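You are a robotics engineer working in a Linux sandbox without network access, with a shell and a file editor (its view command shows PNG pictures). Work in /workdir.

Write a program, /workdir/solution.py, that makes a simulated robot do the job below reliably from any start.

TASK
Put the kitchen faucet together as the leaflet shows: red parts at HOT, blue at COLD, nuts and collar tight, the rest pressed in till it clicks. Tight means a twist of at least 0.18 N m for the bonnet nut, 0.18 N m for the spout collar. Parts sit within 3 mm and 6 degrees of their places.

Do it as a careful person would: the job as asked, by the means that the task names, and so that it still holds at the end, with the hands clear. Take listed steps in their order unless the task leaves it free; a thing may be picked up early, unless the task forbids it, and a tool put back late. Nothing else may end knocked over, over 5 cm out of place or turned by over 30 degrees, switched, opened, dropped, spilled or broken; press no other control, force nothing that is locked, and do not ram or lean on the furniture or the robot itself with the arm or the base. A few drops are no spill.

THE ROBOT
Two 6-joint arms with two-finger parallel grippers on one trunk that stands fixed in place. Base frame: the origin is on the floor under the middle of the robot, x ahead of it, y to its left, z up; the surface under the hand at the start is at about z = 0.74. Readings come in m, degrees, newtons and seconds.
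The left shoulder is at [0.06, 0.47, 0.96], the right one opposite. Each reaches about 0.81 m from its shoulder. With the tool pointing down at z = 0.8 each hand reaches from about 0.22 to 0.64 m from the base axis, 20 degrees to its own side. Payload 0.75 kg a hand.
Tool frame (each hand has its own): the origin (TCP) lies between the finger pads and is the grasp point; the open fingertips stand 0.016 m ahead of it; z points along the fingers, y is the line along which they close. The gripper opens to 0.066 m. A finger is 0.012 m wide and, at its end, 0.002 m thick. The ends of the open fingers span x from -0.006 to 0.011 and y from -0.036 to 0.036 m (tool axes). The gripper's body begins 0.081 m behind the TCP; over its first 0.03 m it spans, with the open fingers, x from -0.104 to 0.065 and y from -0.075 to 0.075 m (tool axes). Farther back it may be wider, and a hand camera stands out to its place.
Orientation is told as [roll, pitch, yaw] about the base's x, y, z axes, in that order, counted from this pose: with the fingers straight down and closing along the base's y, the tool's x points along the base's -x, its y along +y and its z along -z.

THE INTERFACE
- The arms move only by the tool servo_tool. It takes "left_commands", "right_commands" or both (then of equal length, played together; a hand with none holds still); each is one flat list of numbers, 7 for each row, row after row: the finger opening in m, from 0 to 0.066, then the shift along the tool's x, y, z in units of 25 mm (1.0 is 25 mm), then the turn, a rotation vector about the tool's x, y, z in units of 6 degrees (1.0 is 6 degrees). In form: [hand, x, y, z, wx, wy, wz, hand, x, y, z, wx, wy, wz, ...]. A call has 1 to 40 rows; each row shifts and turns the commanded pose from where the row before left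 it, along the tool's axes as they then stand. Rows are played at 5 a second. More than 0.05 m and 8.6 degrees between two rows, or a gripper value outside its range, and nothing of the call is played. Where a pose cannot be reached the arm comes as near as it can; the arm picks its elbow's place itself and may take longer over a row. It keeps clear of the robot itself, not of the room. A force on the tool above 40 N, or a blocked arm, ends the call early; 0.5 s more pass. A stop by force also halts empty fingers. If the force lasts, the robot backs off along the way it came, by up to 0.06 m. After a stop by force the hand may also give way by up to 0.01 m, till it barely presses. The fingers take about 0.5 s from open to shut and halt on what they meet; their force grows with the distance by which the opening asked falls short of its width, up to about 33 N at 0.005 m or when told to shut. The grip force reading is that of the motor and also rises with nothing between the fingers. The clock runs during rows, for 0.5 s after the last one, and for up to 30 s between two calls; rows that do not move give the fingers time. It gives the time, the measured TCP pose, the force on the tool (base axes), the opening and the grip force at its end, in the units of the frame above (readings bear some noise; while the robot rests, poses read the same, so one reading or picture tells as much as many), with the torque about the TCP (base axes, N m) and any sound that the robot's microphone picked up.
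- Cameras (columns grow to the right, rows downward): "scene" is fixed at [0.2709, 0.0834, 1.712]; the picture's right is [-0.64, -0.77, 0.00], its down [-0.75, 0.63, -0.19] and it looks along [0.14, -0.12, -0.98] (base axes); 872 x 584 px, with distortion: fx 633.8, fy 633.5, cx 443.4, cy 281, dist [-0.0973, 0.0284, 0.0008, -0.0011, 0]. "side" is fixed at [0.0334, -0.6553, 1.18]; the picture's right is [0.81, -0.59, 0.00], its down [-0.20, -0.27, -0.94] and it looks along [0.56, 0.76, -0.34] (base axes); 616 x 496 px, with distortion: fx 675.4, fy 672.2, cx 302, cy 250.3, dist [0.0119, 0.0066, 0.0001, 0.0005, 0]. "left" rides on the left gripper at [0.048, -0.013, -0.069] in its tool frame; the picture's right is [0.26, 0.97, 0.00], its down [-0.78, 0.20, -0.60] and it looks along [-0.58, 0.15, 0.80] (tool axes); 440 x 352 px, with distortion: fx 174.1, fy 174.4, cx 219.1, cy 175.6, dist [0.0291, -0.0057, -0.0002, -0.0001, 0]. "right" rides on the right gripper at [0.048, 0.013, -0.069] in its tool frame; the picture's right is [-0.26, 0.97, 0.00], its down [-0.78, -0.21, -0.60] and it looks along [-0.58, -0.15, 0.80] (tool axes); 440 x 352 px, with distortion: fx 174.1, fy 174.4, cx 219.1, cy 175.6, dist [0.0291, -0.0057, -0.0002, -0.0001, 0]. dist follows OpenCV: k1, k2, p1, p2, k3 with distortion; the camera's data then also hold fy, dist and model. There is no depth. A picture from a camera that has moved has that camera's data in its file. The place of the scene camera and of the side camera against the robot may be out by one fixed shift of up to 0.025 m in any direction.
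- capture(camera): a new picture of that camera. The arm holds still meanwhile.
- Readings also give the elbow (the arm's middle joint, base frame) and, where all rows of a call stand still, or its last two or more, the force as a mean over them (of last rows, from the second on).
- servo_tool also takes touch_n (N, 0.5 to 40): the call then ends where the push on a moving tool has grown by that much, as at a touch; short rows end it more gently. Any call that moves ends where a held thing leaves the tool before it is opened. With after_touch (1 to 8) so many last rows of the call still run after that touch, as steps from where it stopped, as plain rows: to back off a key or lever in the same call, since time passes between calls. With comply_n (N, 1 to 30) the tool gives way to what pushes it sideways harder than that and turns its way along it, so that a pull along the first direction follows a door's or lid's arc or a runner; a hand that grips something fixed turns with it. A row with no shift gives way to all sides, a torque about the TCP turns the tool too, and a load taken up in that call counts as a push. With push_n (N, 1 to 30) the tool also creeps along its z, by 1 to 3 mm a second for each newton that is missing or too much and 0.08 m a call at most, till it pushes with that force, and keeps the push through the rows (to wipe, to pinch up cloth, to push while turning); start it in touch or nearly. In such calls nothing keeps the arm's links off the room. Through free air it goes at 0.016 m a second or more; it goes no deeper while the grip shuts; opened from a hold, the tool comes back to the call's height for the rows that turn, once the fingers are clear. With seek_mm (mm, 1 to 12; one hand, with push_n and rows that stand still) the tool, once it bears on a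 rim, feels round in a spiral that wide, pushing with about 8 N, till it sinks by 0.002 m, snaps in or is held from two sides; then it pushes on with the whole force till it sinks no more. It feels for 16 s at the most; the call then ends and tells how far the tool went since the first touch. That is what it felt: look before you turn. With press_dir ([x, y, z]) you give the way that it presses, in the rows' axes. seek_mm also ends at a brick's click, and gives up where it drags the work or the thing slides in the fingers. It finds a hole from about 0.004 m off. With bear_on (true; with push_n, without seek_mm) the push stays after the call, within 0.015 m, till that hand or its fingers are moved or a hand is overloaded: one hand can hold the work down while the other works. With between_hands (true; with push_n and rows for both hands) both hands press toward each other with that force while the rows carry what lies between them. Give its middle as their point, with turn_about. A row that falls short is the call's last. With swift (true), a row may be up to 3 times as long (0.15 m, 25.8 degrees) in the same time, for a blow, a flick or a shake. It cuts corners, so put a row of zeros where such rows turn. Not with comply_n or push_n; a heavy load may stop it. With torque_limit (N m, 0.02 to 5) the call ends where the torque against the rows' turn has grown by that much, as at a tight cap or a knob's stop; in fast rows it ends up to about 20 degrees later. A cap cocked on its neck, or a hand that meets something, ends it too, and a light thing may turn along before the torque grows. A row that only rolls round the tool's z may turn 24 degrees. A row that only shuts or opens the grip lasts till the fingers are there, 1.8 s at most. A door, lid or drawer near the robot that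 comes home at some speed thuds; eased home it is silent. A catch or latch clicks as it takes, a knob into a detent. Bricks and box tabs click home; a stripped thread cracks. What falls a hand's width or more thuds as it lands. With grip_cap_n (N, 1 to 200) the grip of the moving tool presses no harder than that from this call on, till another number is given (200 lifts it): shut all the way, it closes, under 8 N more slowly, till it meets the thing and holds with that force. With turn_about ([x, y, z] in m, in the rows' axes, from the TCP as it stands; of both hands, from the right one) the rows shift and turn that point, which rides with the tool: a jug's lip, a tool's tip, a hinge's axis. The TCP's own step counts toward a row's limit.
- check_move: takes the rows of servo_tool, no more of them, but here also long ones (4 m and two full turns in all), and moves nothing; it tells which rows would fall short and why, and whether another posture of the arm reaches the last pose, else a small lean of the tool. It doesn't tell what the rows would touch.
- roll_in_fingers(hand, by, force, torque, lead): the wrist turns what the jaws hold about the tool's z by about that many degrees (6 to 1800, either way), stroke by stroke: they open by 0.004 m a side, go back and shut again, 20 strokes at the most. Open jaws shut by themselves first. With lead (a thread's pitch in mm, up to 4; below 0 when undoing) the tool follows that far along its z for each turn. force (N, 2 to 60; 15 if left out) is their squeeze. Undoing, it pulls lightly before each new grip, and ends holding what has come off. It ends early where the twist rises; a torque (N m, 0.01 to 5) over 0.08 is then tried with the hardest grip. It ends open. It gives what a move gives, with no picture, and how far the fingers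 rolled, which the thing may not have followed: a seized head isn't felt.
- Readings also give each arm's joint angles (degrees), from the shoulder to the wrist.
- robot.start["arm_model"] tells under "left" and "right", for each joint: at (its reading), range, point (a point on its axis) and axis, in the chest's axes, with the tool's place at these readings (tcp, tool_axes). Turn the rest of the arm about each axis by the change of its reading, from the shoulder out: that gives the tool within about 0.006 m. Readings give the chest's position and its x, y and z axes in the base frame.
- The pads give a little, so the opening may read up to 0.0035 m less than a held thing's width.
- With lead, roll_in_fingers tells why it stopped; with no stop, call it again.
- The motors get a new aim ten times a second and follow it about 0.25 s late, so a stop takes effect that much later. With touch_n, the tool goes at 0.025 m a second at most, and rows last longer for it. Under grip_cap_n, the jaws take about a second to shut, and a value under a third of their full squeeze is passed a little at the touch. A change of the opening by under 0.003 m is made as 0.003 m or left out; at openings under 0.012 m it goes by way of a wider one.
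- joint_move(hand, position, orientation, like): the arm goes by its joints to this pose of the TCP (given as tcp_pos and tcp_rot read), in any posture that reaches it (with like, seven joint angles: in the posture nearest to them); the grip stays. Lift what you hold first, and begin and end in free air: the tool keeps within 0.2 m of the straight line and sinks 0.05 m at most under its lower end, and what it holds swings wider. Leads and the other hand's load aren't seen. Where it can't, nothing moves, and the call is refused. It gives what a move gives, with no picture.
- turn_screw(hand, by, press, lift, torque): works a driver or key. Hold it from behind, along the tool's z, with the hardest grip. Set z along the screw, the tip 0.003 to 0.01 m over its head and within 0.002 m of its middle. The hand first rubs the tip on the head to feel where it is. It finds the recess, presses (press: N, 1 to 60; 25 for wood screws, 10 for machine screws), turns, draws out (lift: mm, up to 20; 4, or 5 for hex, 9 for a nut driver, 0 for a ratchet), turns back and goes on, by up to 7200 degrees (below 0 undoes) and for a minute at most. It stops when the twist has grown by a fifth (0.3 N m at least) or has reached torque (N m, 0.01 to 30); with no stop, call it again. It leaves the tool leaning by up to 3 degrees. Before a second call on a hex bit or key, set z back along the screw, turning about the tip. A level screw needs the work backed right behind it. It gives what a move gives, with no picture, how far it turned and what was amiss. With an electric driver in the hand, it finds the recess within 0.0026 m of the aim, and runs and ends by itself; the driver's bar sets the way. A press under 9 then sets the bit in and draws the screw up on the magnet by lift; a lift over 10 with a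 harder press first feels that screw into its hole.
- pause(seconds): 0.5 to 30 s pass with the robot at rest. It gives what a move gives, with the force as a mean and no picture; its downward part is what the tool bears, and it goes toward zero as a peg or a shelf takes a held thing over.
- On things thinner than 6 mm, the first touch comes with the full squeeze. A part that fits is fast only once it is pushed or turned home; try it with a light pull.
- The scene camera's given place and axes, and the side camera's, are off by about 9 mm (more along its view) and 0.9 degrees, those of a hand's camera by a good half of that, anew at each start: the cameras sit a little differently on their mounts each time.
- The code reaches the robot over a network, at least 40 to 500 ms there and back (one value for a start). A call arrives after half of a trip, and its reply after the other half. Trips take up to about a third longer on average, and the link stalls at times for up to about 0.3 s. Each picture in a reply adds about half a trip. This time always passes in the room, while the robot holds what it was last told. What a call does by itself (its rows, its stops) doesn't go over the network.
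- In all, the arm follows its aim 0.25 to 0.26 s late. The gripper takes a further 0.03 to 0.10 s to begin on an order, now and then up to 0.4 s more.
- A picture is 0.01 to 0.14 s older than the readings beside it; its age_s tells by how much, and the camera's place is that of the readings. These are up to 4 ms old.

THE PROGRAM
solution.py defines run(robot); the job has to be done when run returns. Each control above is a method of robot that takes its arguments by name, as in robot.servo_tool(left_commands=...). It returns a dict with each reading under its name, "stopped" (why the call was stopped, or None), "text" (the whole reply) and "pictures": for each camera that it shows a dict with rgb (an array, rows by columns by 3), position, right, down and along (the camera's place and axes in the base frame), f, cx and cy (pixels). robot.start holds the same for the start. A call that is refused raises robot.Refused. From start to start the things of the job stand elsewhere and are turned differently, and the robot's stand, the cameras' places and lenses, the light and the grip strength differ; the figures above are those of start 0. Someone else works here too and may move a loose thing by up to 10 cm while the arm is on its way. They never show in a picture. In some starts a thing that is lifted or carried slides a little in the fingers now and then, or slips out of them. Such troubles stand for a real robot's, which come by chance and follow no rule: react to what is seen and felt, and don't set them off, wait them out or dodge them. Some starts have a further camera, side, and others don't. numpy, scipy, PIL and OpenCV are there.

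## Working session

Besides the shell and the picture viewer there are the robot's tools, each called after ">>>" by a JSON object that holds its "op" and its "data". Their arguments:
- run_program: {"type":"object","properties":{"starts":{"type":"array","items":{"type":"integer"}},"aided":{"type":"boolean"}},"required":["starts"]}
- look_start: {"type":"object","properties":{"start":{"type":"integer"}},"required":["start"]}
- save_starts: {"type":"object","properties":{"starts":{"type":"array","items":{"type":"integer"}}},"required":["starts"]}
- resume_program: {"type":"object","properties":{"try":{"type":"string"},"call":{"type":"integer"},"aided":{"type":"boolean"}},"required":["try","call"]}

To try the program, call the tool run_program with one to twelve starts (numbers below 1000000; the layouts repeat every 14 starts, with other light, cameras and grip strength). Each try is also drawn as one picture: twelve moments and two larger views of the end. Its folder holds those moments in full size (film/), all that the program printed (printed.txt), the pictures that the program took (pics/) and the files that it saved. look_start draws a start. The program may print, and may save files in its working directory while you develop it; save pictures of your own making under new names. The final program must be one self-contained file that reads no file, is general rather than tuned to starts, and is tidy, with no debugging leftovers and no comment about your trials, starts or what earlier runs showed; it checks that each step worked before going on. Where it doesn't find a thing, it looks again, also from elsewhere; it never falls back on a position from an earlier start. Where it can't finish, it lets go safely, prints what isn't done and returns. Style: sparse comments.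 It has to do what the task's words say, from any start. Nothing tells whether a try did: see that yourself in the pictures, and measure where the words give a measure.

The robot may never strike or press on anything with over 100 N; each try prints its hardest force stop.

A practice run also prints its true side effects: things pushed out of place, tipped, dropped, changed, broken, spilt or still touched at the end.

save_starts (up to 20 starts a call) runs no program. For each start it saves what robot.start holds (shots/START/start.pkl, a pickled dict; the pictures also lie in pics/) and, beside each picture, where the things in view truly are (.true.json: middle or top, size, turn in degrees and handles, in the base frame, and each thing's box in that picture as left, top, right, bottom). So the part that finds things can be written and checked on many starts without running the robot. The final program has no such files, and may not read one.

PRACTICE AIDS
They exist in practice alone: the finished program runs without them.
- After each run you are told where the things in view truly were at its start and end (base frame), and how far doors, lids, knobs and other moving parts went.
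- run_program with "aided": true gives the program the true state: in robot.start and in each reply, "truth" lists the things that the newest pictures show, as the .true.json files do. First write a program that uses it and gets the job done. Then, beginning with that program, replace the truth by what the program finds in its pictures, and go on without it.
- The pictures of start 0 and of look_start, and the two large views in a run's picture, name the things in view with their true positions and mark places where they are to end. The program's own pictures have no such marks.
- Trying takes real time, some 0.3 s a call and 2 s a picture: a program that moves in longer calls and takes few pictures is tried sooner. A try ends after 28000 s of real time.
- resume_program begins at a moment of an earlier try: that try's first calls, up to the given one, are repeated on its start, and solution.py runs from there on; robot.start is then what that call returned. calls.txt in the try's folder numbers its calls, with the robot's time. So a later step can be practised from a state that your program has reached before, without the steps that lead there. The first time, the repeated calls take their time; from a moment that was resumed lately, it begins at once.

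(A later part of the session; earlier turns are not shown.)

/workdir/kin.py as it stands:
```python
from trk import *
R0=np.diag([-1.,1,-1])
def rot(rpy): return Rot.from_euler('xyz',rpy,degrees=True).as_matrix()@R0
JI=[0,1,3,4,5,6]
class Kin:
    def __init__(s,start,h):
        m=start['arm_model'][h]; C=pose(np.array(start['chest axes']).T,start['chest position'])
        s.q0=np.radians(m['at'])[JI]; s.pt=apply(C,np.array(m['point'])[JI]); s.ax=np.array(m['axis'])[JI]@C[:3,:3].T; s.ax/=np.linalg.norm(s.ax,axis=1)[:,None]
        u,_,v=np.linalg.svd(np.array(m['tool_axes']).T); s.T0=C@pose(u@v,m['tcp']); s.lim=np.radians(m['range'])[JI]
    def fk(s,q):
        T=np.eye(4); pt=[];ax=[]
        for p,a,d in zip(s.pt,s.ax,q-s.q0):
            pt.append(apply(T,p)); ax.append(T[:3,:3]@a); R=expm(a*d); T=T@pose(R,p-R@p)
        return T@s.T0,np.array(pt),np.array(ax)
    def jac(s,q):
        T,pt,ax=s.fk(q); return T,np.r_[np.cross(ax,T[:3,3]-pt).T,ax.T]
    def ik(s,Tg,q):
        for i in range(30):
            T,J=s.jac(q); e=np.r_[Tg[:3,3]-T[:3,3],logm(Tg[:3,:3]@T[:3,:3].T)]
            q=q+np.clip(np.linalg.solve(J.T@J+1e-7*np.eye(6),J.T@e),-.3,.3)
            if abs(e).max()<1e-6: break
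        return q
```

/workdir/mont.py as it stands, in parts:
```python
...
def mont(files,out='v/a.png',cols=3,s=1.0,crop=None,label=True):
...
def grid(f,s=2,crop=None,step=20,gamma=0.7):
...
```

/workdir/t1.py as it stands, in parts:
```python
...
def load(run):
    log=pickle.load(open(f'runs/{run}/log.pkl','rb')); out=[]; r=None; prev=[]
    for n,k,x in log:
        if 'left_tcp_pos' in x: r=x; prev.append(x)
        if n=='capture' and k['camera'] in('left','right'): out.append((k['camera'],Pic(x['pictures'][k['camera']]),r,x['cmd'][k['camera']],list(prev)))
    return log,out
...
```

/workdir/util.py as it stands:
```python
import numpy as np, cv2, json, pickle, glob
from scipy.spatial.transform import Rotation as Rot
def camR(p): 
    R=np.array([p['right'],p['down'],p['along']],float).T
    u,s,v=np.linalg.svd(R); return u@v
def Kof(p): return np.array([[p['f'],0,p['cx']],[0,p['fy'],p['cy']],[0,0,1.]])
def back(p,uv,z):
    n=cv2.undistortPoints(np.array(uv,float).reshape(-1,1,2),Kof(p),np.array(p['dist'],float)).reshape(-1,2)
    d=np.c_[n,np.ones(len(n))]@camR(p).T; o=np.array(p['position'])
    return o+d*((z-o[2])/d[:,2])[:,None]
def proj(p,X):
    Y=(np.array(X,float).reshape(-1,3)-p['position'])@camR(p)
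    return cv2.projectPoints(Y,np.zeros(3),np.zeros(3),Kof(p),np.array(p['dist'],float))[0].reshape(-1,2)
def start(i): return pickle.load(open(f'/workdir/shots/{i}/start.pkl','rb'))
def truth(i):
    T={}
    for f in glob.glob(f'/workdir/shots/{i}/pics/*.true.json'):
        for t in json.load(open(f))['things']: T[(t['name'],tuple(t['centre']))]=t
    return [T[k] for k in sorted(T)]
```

>>> {"op": "run_program", "data": {"starts": [1,19,23], "aided": true}}

```text
start 1: the program ran to its end; ended at 243 s after 169 calls; force stops 0; side effects: none; picture: runs/005_start1/film.png
truly, at the start (base frame, m): red valve cartridge middle [0.406, 0.26, 0.772], turned -98.0 degrees; blue valve cartridge middle [0.46, 0.252, 0.772], turned -98.0 degrees; spout bushing middle [0.406, -0.261, 0.778], turned -86.0 degrees; bonnet nut middle [0.423, 0.142, 0.749], turned -104.0 degrees; bonnet nut middle [0.35, 0.131, 0.749], turned -80.0 degrees; cross handle middle [0.34, -0.067, 0.756], turned -70.0 degrees; cross handle middle [0.332, -0.157, 0.756], turned -89.0 degrees; red index button middle [0.51, 0.245, 0.76], turned -98.0 degrees; blue index button middle [0.554, 0.239, 0.76], turned -98.0 degrees; spout collar middle [0.331, 0.022, 0.752], turned -85.0 degrees; gooseneck spout middle [0.498, -0.221, 0.852], turned -86.0 degrees; spout board middle [0.48, -0.24, 0.762], turned -86.0 degrees; cartridge board middle [0.477, 0.25, 0.749], turned -98.0 degrees
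truly, at the end (base frame, m): red valve cartridge middle [0.406, 0.26, 0.772], turned -98.0 degrees; blue valve cartridge middle [0.46, 0.252, 0.772], turned -98.0 degrees; spout bushing middle [0.406, -0.261, 0.778], turned -86.0 degrees; bonnet nut middle [0.423, 0.142, 0.749], turned -104.0 degrees; bonnet nut middle [0.35, 0.131, 0.749], turned -80.0 degrees; cross handle middle [0.34, -0.067, 0.756], turned -70.0 degrees; cross handle middle [0.332, -0.157, 0.756], turned -89.0 degrees; red index button middle [0.51, 0.245, 0.76], turned -98.0 degrees; blue index button middle [0.554, 0.239, 0.76], turned -98.0 degrees; spout collar middle [0.331, 0.022, 0.752], turned -85.0 degrees; gooseneck spout middle [0.498, -0.222, 0.852], turned -85.0 degrees; spout board middle [0.48, -0.24, 0.762], turned -86.0 degrees; cartridge board middle [0.477, 0.25, 0.749], turned -98.0 degrees

start 19: the program ran to its end; ended at 203 s after 169 calls; force stops 0; side effects: none; picture: runs/005_start19/film.png
truly, at the start (base frame, m): red valve cartridge middle [0.399, 0.23, 0.772], turned -84.0 degrees; blue valve cartridge middle [0.453, 0.236, 0.772], turned -84.0 degrees; spout bushing middle [0.397, -0.251, 0.778], turned -88.0 degrees; bonnet nut middle [0.309, 0.246, 0.749], turned -77.0 degrees; bonnet nut middle [0.314, 0.146, 0.749], turned -72.0 degrees; cross handle middle [0.413, 0.045, 0.756], turned -101.0 degrees; cross handle middle [0.358, -0.063, 0.756], turned -107.0 degrees; red index button middle [0.503, 0.241, 0.76], turned -84.0 degrees; blue index button middle [0.548, 0.246, 0.76], turned -84.0 degrees; spout collar middle [0.331, 0.059, 0.752], turned -89.0 degrees; gooseneck spout middle [0.49, -0.213, 0.852], turned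 -88.0 degrees; cartridge board middle [0.471, 0.238, 0.749], turned -84.0 degrees; spout board middle [0.473, -0.231, 0.762], turned -88.0 degrees; faucet leaflet middle [0.768, 0.074, 0.873], turned -104.0 degrees
truly, at the end (base frame, m): red valve cartridge middle [0.399, 0.23, 0.772], turned -84.0 degrees; blue valve cartridge middle [0.453, 0.236, 0.772], turned -84.0 degrees; spout bushing middle [0.397, -0.251, 0.778], turned -88.0 degrees; bonnet nut middle [0.309, 0.246, 0.749], turned -77.0 degrees; bonnet nut middle [0.314, 0.146, 0.749], turned -72.0 degrees; cross handle middle [0.413, 0.045, 0.756], turned -101.0 degrees; cross handle middle [0.358, -0.063, 0.756], turned -107.0 degrees; red index button middle [0.503, 0.241, 0.76], turned -84.0 degrees; blue index button middle [0.548, 0.246, 0.76], turned -84.0 degrees; spout collar middle [0.331, 0.059, 0.752], turned -89.0 degrees; gooseneck spout middle [0.49, -0.213, 0.852], turned -88.0 degrees; spout board middle [0.473, -0.231, 0.762], turned -88.0 degrees; cartridge board middle [0.471, 0.238, 0.749], turned -84.0 degrees

start 23: the program ran to its end; ended at 210 s after 169 calls; force stops 0; side effects: none; picture: runs/005_start23/film.png
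truly, at the start (base frame, m): red valve cartridge middle [0.416, 0.257, 0.772], turned -92.0 degrees; blue valve cartridge middle [0.471, 0.255, 0.772], turned -92.0 degrees; spout bushing middle [0.4, -0.236, 0.778], turned -85.0 degrees; bonnet nut middle [0.427, 0.128, 0.749], turned -73.0 degrees; bonnet nut middle [0.337, 0.136, 0.749], turned -77.0 degrees; cross handle middle [0.342, -0.071, 0.756], turned -118.0 degrees; cross handle middle [0.3, -0.219, 0.756], turned -69.0 degrees; red index button middle [0.52, 0.252, 0.76], turned -92.0 degrees; blue index button middle [0.565, 0.25, 0.76], turned -92.0 degrees; spout collar middle [0.405, 0.016, 0.752], turned -69.0 degrees; gooseneck spout middle [0.491, -0.194, 0.852], turned -85.0 degrees; spout board middle [0.474, -0.213, 0.762], turned -85.0 degrees; cartridge board middle [0.488, 0.254, 0.749], turned -92.0 degrees; faucet leaflet middle [0.715, 0.016, 0.873], turned -89.0 degrees
truly, at the end (base frame, m): red valve cartridge middle [0.416, 0.257, 0.772], turned -92.0 degrees; blue valve cartridge middle [0.471, 0.255, 0.772], turned -92.0 degrees; spout bushing middle [0.4, -0.236, 0.778], turned -85.0 degrees; bonnet nut middle [0.427, 0.128, 0.749], turned -73.0 degrees; bonnet nut middle [0.337, 0.136, 0.749], turned -77.0 degrees; cross handle middle [0.342, -0.071, 0.756], turned -118.0 degrees; cross handle middle [0.3, -0.219, 0.756], turned -69.0 degrees; red index button middle [0.52, 0.252, 0.76], turned -92.0 degrees; blue index button middle [0.565, 0.25, 0.76], turned -92.0 degrees; spout collar middle [0.405, 0.016, 0.752], turned -69.0 degrees; gooseneck spout middle [0.491, -0.194, 0.852], turned -85.0 degrees; spout board middle [0.474, -0.214, 0.762], turned -85.0 degrees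; cartridge board middle [0.488, 0.254, 0.749], turned -92.0 degrees
```

```bash
cd /workdir
python3 - <<'EOF'
import pickle,numpy as np
from mont import *
log=pickle.load(open('runs/005_start1/log.pkl','rb'))
P=[(k['camera'],r) for n,k,r in log if n=='capture']
F=[r['pictures'][h]['rgb'][...,::-1] for h,r in P if r.get('tag')=='finger' and h=='left']
mont([grid(np.ascontiguousarray(F[i]),2,gamma=.5) for i in(0,2,4,6)],cols=2)
F=[np.ascontiguousarray(r['pictures'][h]['rgb'][...,::-1]) for h,r in P if r.get('tag','finger') not in('finger','spout')]
mont([(255*(f/255.)**.7).astype(np.uint8) for f in F],'v/b.png',cols=6,s=2.2,crop=(160,70,290,200))
EOF
```

```text
(no output)
```

View /workdir/v/a.png

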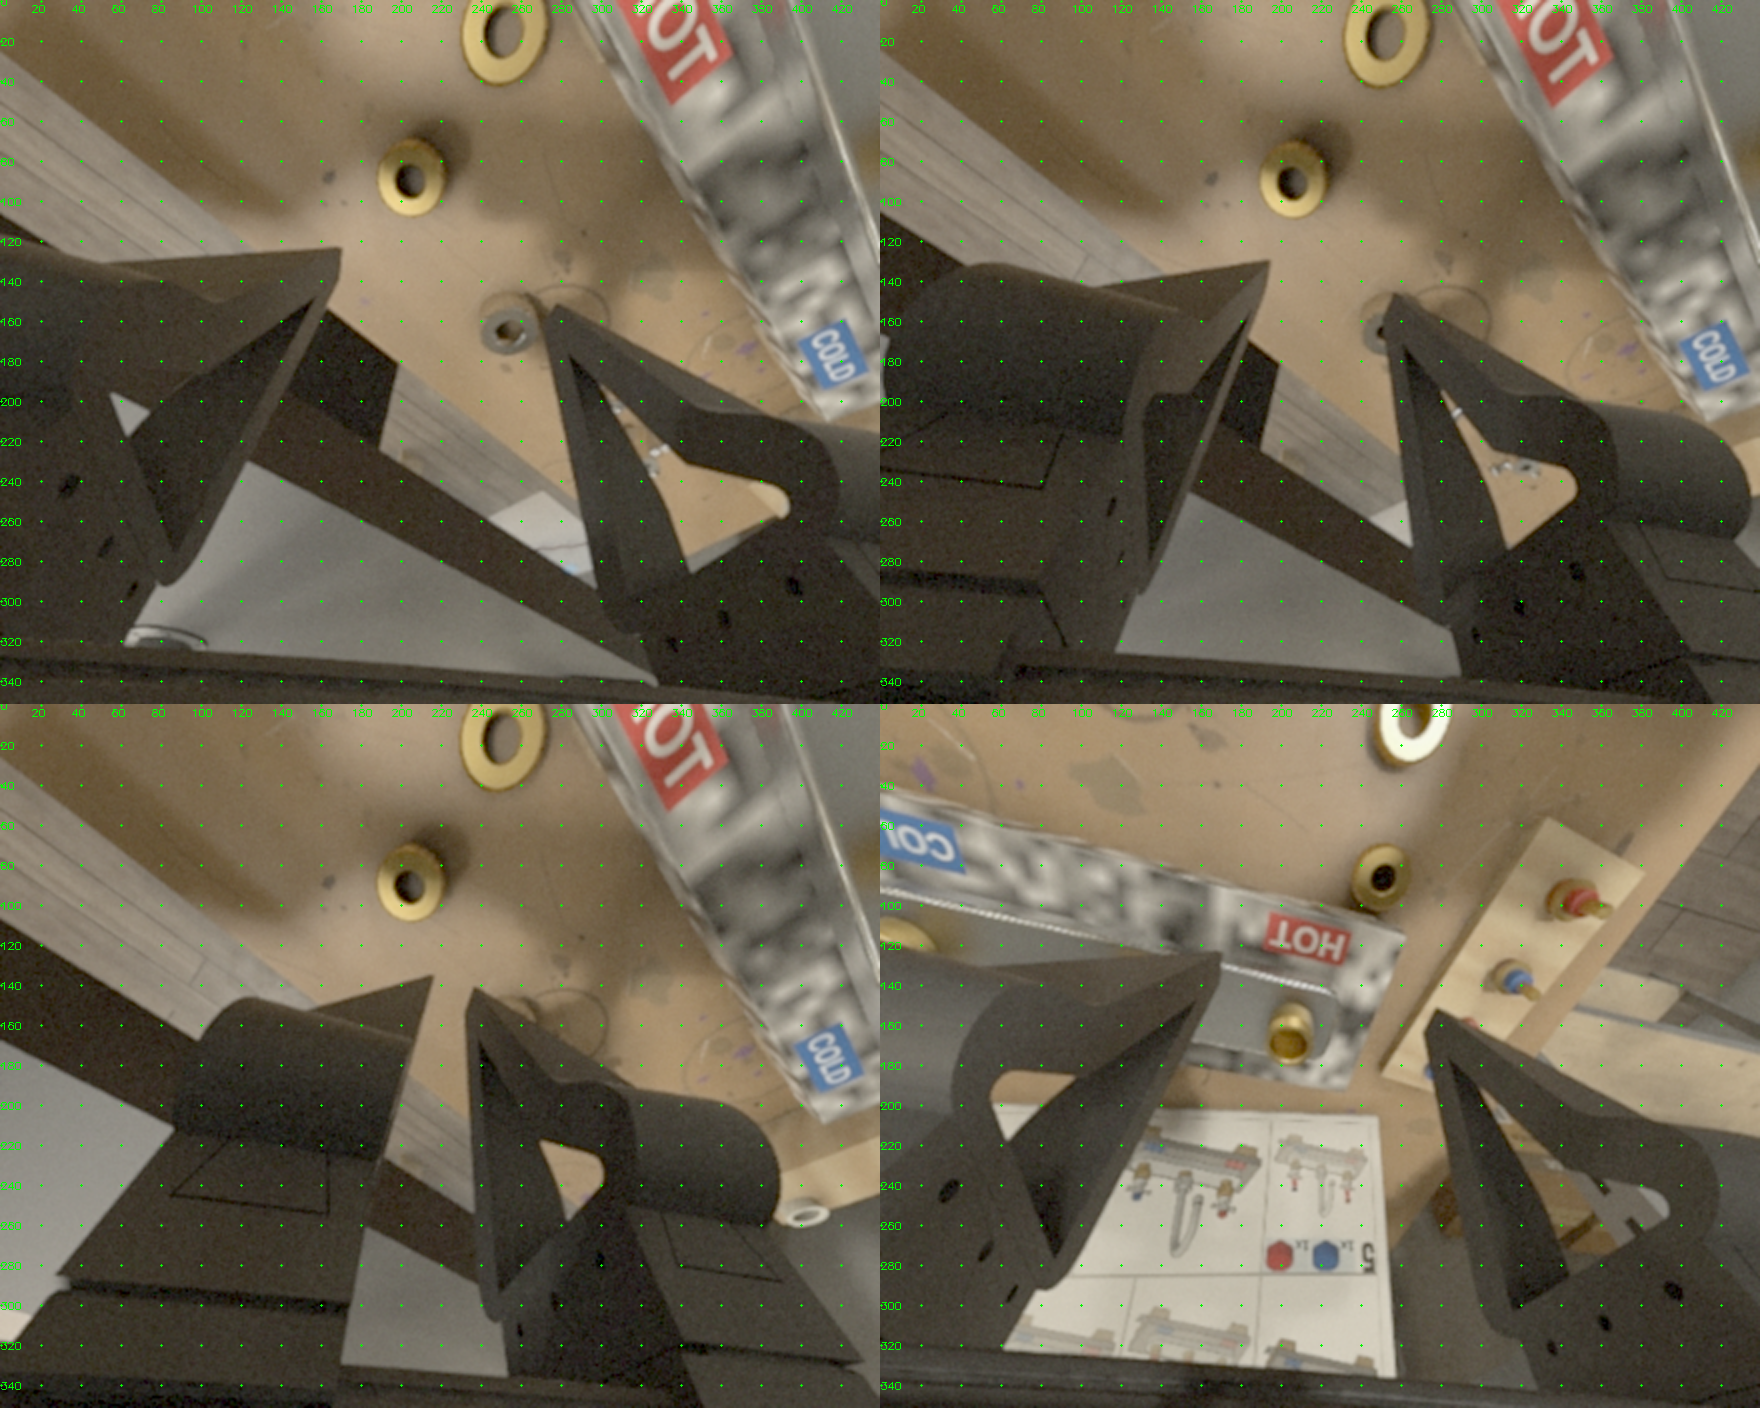

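View /workdir/v/b.png

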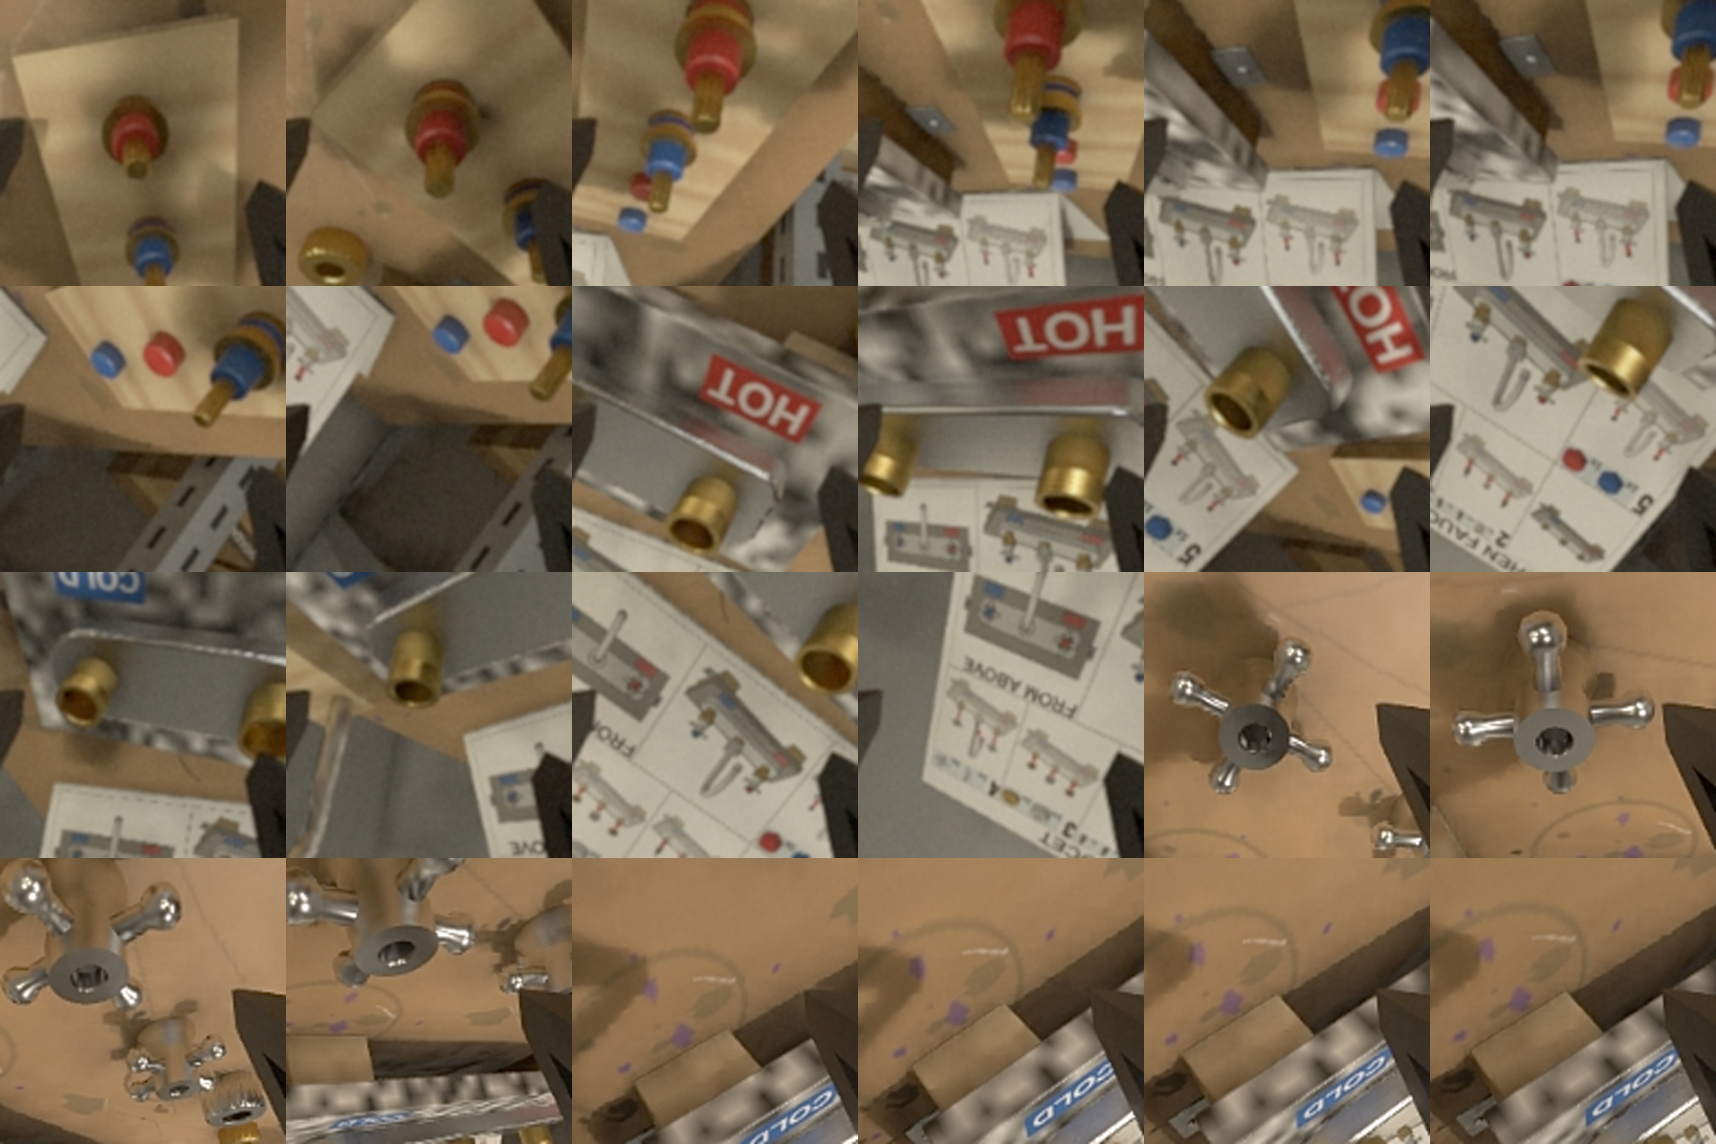

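```bash
cd /workdir; python3 - <<'EOF'
import pickle,numpy as np
for run in('005_start1','005_start19'):
  log=pickle.load(open(f'runs/{run}/log.pkl','rb'))
  for i,(n,k,r) in enumerate(log):
    if 'left_tcp_pos' in r:
        ex={a:v for a,v in r.items() if not a.startswith(('left_','right_','chest','text','truth','pictures','time','arm_model')) and 'joints allow' not in a and v is not None}
        h='left' if 'left_commands' in k else 'right'
        if ex: print(run,i,n,h,r[h+'_tcp_pos'],r[h+'_tcp_rot'],r[h+'_joint angles'],ex)
EOF
```

```text
005_start1 61 servo_tool left [0.3863, 0.2639, 0.8949] [-0.4, -43.7, -31.0] [32.6, -2.3, 0.0, 140.3, -155.2, 1.8, 156.4] {'left hand out of reach, approached as far as the arm can': "row 4 (row 4: the arm can't take that pose from this posture; short by 0.008 m and 0.0 degrees)"}
005_start1 62 servo_tool left [0.3861, 0.2639, 0.8948] [-0.6, -43.6, -30.6] [32.7, -2.4, 0.0, 140.3, -153.2, 1.7, 154.7] {'left hand out of reach, approached as far as the arm can': "row 1 (row 1: the arm can't take that pose from this posture; short by 0.017 m and 6.0 degrees)"}
005_start1 65 servo_tool left [0.4354, 0.2314, 0.8387] [0.5, -44.3, -32.1] [32.9, 16.0, 0.0, 130.5, -174.3, 10.8, 174.9] {'left hand out of reach, approached as far as the arm can': 'row 1 (row 1: joint 4, 6 at its end (1 is at the shoulder); short by 0.001 m and 5.0 degrees)'}
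005_start1 69 servo_tool left [0.4362, 0.2319, 0.8479] [-37.6, -49.2, 46.9] [49.7, 22.8, 0.0, 128.0, -108.0, 44.4, 174.9] {'left hand out of reach, approached as far as the arm can': 'row 3 (row 3: joint 6 at its end (1 is at the shoulder); short by 0.001 m and 6.0 degrees)'}
005_start1 151 servo_tool right [0.3256, -0.1618, 0.8381] [1.3, -43.7, 48.6] [48.6, 11.6, 0.0, 138.3, 174.2, 13.5, -174.4] {'right hand out of reach, approached as far as the arm can': 'row 2 (row 2: joint 4, 6 at its end (1 is at the shoulder); short by 0.011 m and 1.0 degrees)'}
005_start1 152 servo_tool right [0.3264, -0.1793, 0.8346] [2.0, -36.1, 45.7] [46.9, 9.9, 0.0, 136.4, 151.8, 2.7, -150.9] {'right hand out of reach, approached as far as the arm can': "row 2 (row 2: the arm can't take that pose from this posture; short by 0.015 m and 6.0 degrees)"}
005_start1 155 servo_tool right [0.3909, -0.1371, 0.7987] [30.8, -27.4, -6.7] [44.9, 25.3, 0.0, 122.9, 176.1, 8.4, -132.1] {'right hand out of reach, approached as far as the arm can': 'row 2 (row 2: joint 4 at its end (1 is at the shoulder); short by 0.002 m and 6.0 degrees)'}
005_start1 157 servo_tool right [0.3908, -0.1387, 0.7991] [32.1, -32.2, -3.6] [44.6, 25.7, 0.0, 125.3, 175.8, 15.2, -136.9] {'right hand out of reach, approached as far as the arm can': 'row 2 (row 2: joint 4 at its end (1 is at the shoulder); short by 0.003 m and 7.0 degrees)'}
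005_start1 159 servo_tool right [0.3921, -0.1398, 0.799] [31.9, -32.4, -3.2] [44.3, 25.7, 0.0, 125.3, 175.2, 15.2, -136.9] {'right hand out of reach, approached as far as the arm can': 'row 1 (row 1: joint 4 at its end (1 is at the shoulder); short by 0.001 m and 6.0 degrees)'}
005_start1 162 servo_tool right [0.391, -0.1826, 0.8625] [30.9, -30.4, -3.5] [38.6, 11.0, 0.0, 129.9, 118.2, 5.9, -82.9] {'right hand out of reach, approached as far as the arm can': "row 1 (row 1: the arm can't take that pose from this posture; short by 0.018 m and 4.0 degrees)"}
005_start1 164 servo_tool right [0.3929, -0.1806, 0.8646] [30.8, -29.5, -5.2] [39.2, 11.0, 0.0, 128.9, 108.0, 4.2, -70.5] {'right hand out of reach, approached as far as the arm can': "row 1 (row 1: the arm can't take that pose from this posture; short by 0.012 m and 5.0 degrees)"}
005_start19 61 servo_tool left [0.3796, 0.2335, 0.8944] [-0.4, -43.9, -35.0] [36.9, -0.4, 0.0, 138.1, -149.2, 1.7, 150.5] {'left hand out of reach, approached as far as the arm can': "row 4 (row 4: the arm can't take that pose from this posture; short by 0.008 m and 0.0 degrees)"}
005_start19 62 servo_tool left [0.3784, 0.233, 0.8935] [-0.7, -43.5, -35.0] [37.0, -0.4, 0.0, 138.1, -145.3, 1.4, 146.8] {'left hand out of reach, approached as far as the arm can': "row 1 (row 1: the arm can't take that pose from this posture; short by 0.017 m and 6.0 degrees)"}
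005_start19 65 servo_tool left [0.426, 0.1959, 0.8379] [0.4, -44.5, -36.5] [37.2, 17.6, 0.0, 127.9, -174.6, 10.1, 175.2] {'left hand out of reach, approached as far as the arm can': 'row 1 (row 1: joint 4, 6 at its end (1 is at the shoulder); short by 0.001 m and 5.0 degrees)'}
005_start19 69 servo_tool left [0.4264, 0.1964, 0.8476] [-38.4, -51.5, 41.1] [53.5, 24.7, 0.0, 126.5, -111.7, 45.3, 175.4] {'left hand out of reach, approached as far as the arm can': 'row 3 (row 3: joint 6 at its end (1 is at the shoulder); short by 0.002 m and 4.0 degrees)'}
005_start19 79 servo_tool left [0.2787, 0.0723, 0.8313] [-35.2, -47.8, 33.7] [81.6, 30.4, 0.0, 115.2, -83.3, 53.0, 165.4] {'left hand out of reach, approached as far as the arm can': "row 4 (row 4: the arm would meet the robot's body; short by 0.001 m and 7.0 degrees)"}
005_start19 151 servo_tool right [0.3497, -0.0688, 0.8426] [4.2, -43.3, 48.8] [53.9, 21.4, 0.0, 118.6, 169.8, 3.5, -166.1] {'right hand out of reach, approached as far as the arm can': 'row 3 (row 3: joint 4, 6 at its end (1 is at the shoulder); short by 0.021 m and 1.0 degrees)'}
005_start19 152 servo_tool right [0.35, -0.0681, 0.8453] [4.4, -43.7, 48.6] [53.9, 21.1, 0.0, 118.7, 168.5, 3.7, -164.7] {'stopped': 'stopped in row 1 (right hand): the arm was blocked; the commanded pose is now the measured one', 'stops so far': 1, 'stopped in row 1 (right hand)': 'the arm was blocked; the commanded pose is now the measured one'}
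005_start19 153 servo_tool right [0.4009, -0.0208, 0.8043] [35.5, -27.8, -1.9] [52.1, 35.6, 0.0, 102.0, 124.7, 2.5, -79.1] {'stops so far': 1}
005_start19 155 servo_tool right [0.4021, -0.0212, 0.8038] [35.2, -27.8, -2.0] [52.1, 35.7, 0.0, 101.7, 122.5, 1.9, -76.7] {'right hand out of reach, approached as far as the arm can': "row 1 (row 1: the arm can't take that pose from this posture; short by 0.001 m and 6.0 degrees)", 'stops so far': 1}
005_start19 157 servo_tool right [0.4023, -0.0205, 0.8045] [35.4, -27.8, -2.1] [52.1, 35.7, 0.0, 101.6, 122.2, 2.1, -76.5] {'right hand out of reach, approached as far as the arm can': "row 1 (row 1: the arm can't take that pose from this posture; short by 0.001 m and 6.0 degrees)", 'stops so far': 1}
005_start19 159 servo_tool right [0.4024, -0.0205, 0.8045] [35.4, -27.8, -2.1] [52.1, 35.7, 0.0, 101.6, 122.2, 2.1, -76.5] {'right hand out of reach, approached as far as the arm can': "row 1 (row 1: the arm can't take that pose from this posture; short by 0.001 m and 6.0 degrees)", 'stops so far': 1}
005_start19 161 servo_tool right [0.413, -0.0628, 0.866] [35.1, -27.8, -1.9] [47.2, 24.2, 0.0, 107.3, 44.2, 7.2, -1.8] {'stops so far': 1}
005_start19 162 servo_tool right [0.3793, 0.0338, 0.9625] [24.5, -2.9, -6.7] [54.6, 34.8, 0.0, 60.7, 10.4, 62.0, 57.5] {'stops so far': 1}
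005_start19 164 servo_tool right [0.404, 0.0577, 0.9697] [18.3, 2.2, -18.8] [54.6, 57.0, 0.0, 16.5, 7.2, 89.6, 74.8] {'right hand out of reach, approached as far as the arm can': 'row 3 (row 3: the arm is stretched; short by 0.012 m and 5.0 degrees)', 'stops so far': 1}
005_start19 166 servo_tool right [0.4078, -0.0989, 0.9675] [33.4, -10.9, 37.6] [34.2, 25.0, 0.0, 79.5, 36.3, 70.9, -17.6] {'stops so far': 1}
005_start19 168 servo_tool right [0.3442, -0.1074, 1.0049] [28.0, -18.0, 68.7] [38.3, 18.8, 0.0, 81.1, 33.2, 81.9, -40.4] {'stops so far': 1}
005_start19 169 joint_move right [0.2511, -0.3007, 0.9956] [-0.7, 0.8, 0.0] [41.6, -17.4, 0.0, 120.6, 0.0, 77.9, 41.5] {'stops so far': 1}
```

```bash
cd /workdir; ls; wc -l *.py
```

```text
__pycache__
ba0.py
devlib.py
fauc.py
kin.py
mont.py
pics
runs
shots
solution.py
src
start0
t1.py
t2.py
t3.py
t4.py
t5.py
t6.py
trk.py
util.py
v
   30 ba0.py
   47 devlib.py
   35 fauc.py
   22 kin.py
   26 mont.py
   32 solution.py
   46 t1.py
   54 t2.py
   16 t3.py
   54 t4.py
   16 t5.py
   21 t6.py
   87 trk.py
   19 util.py
  505 total
```

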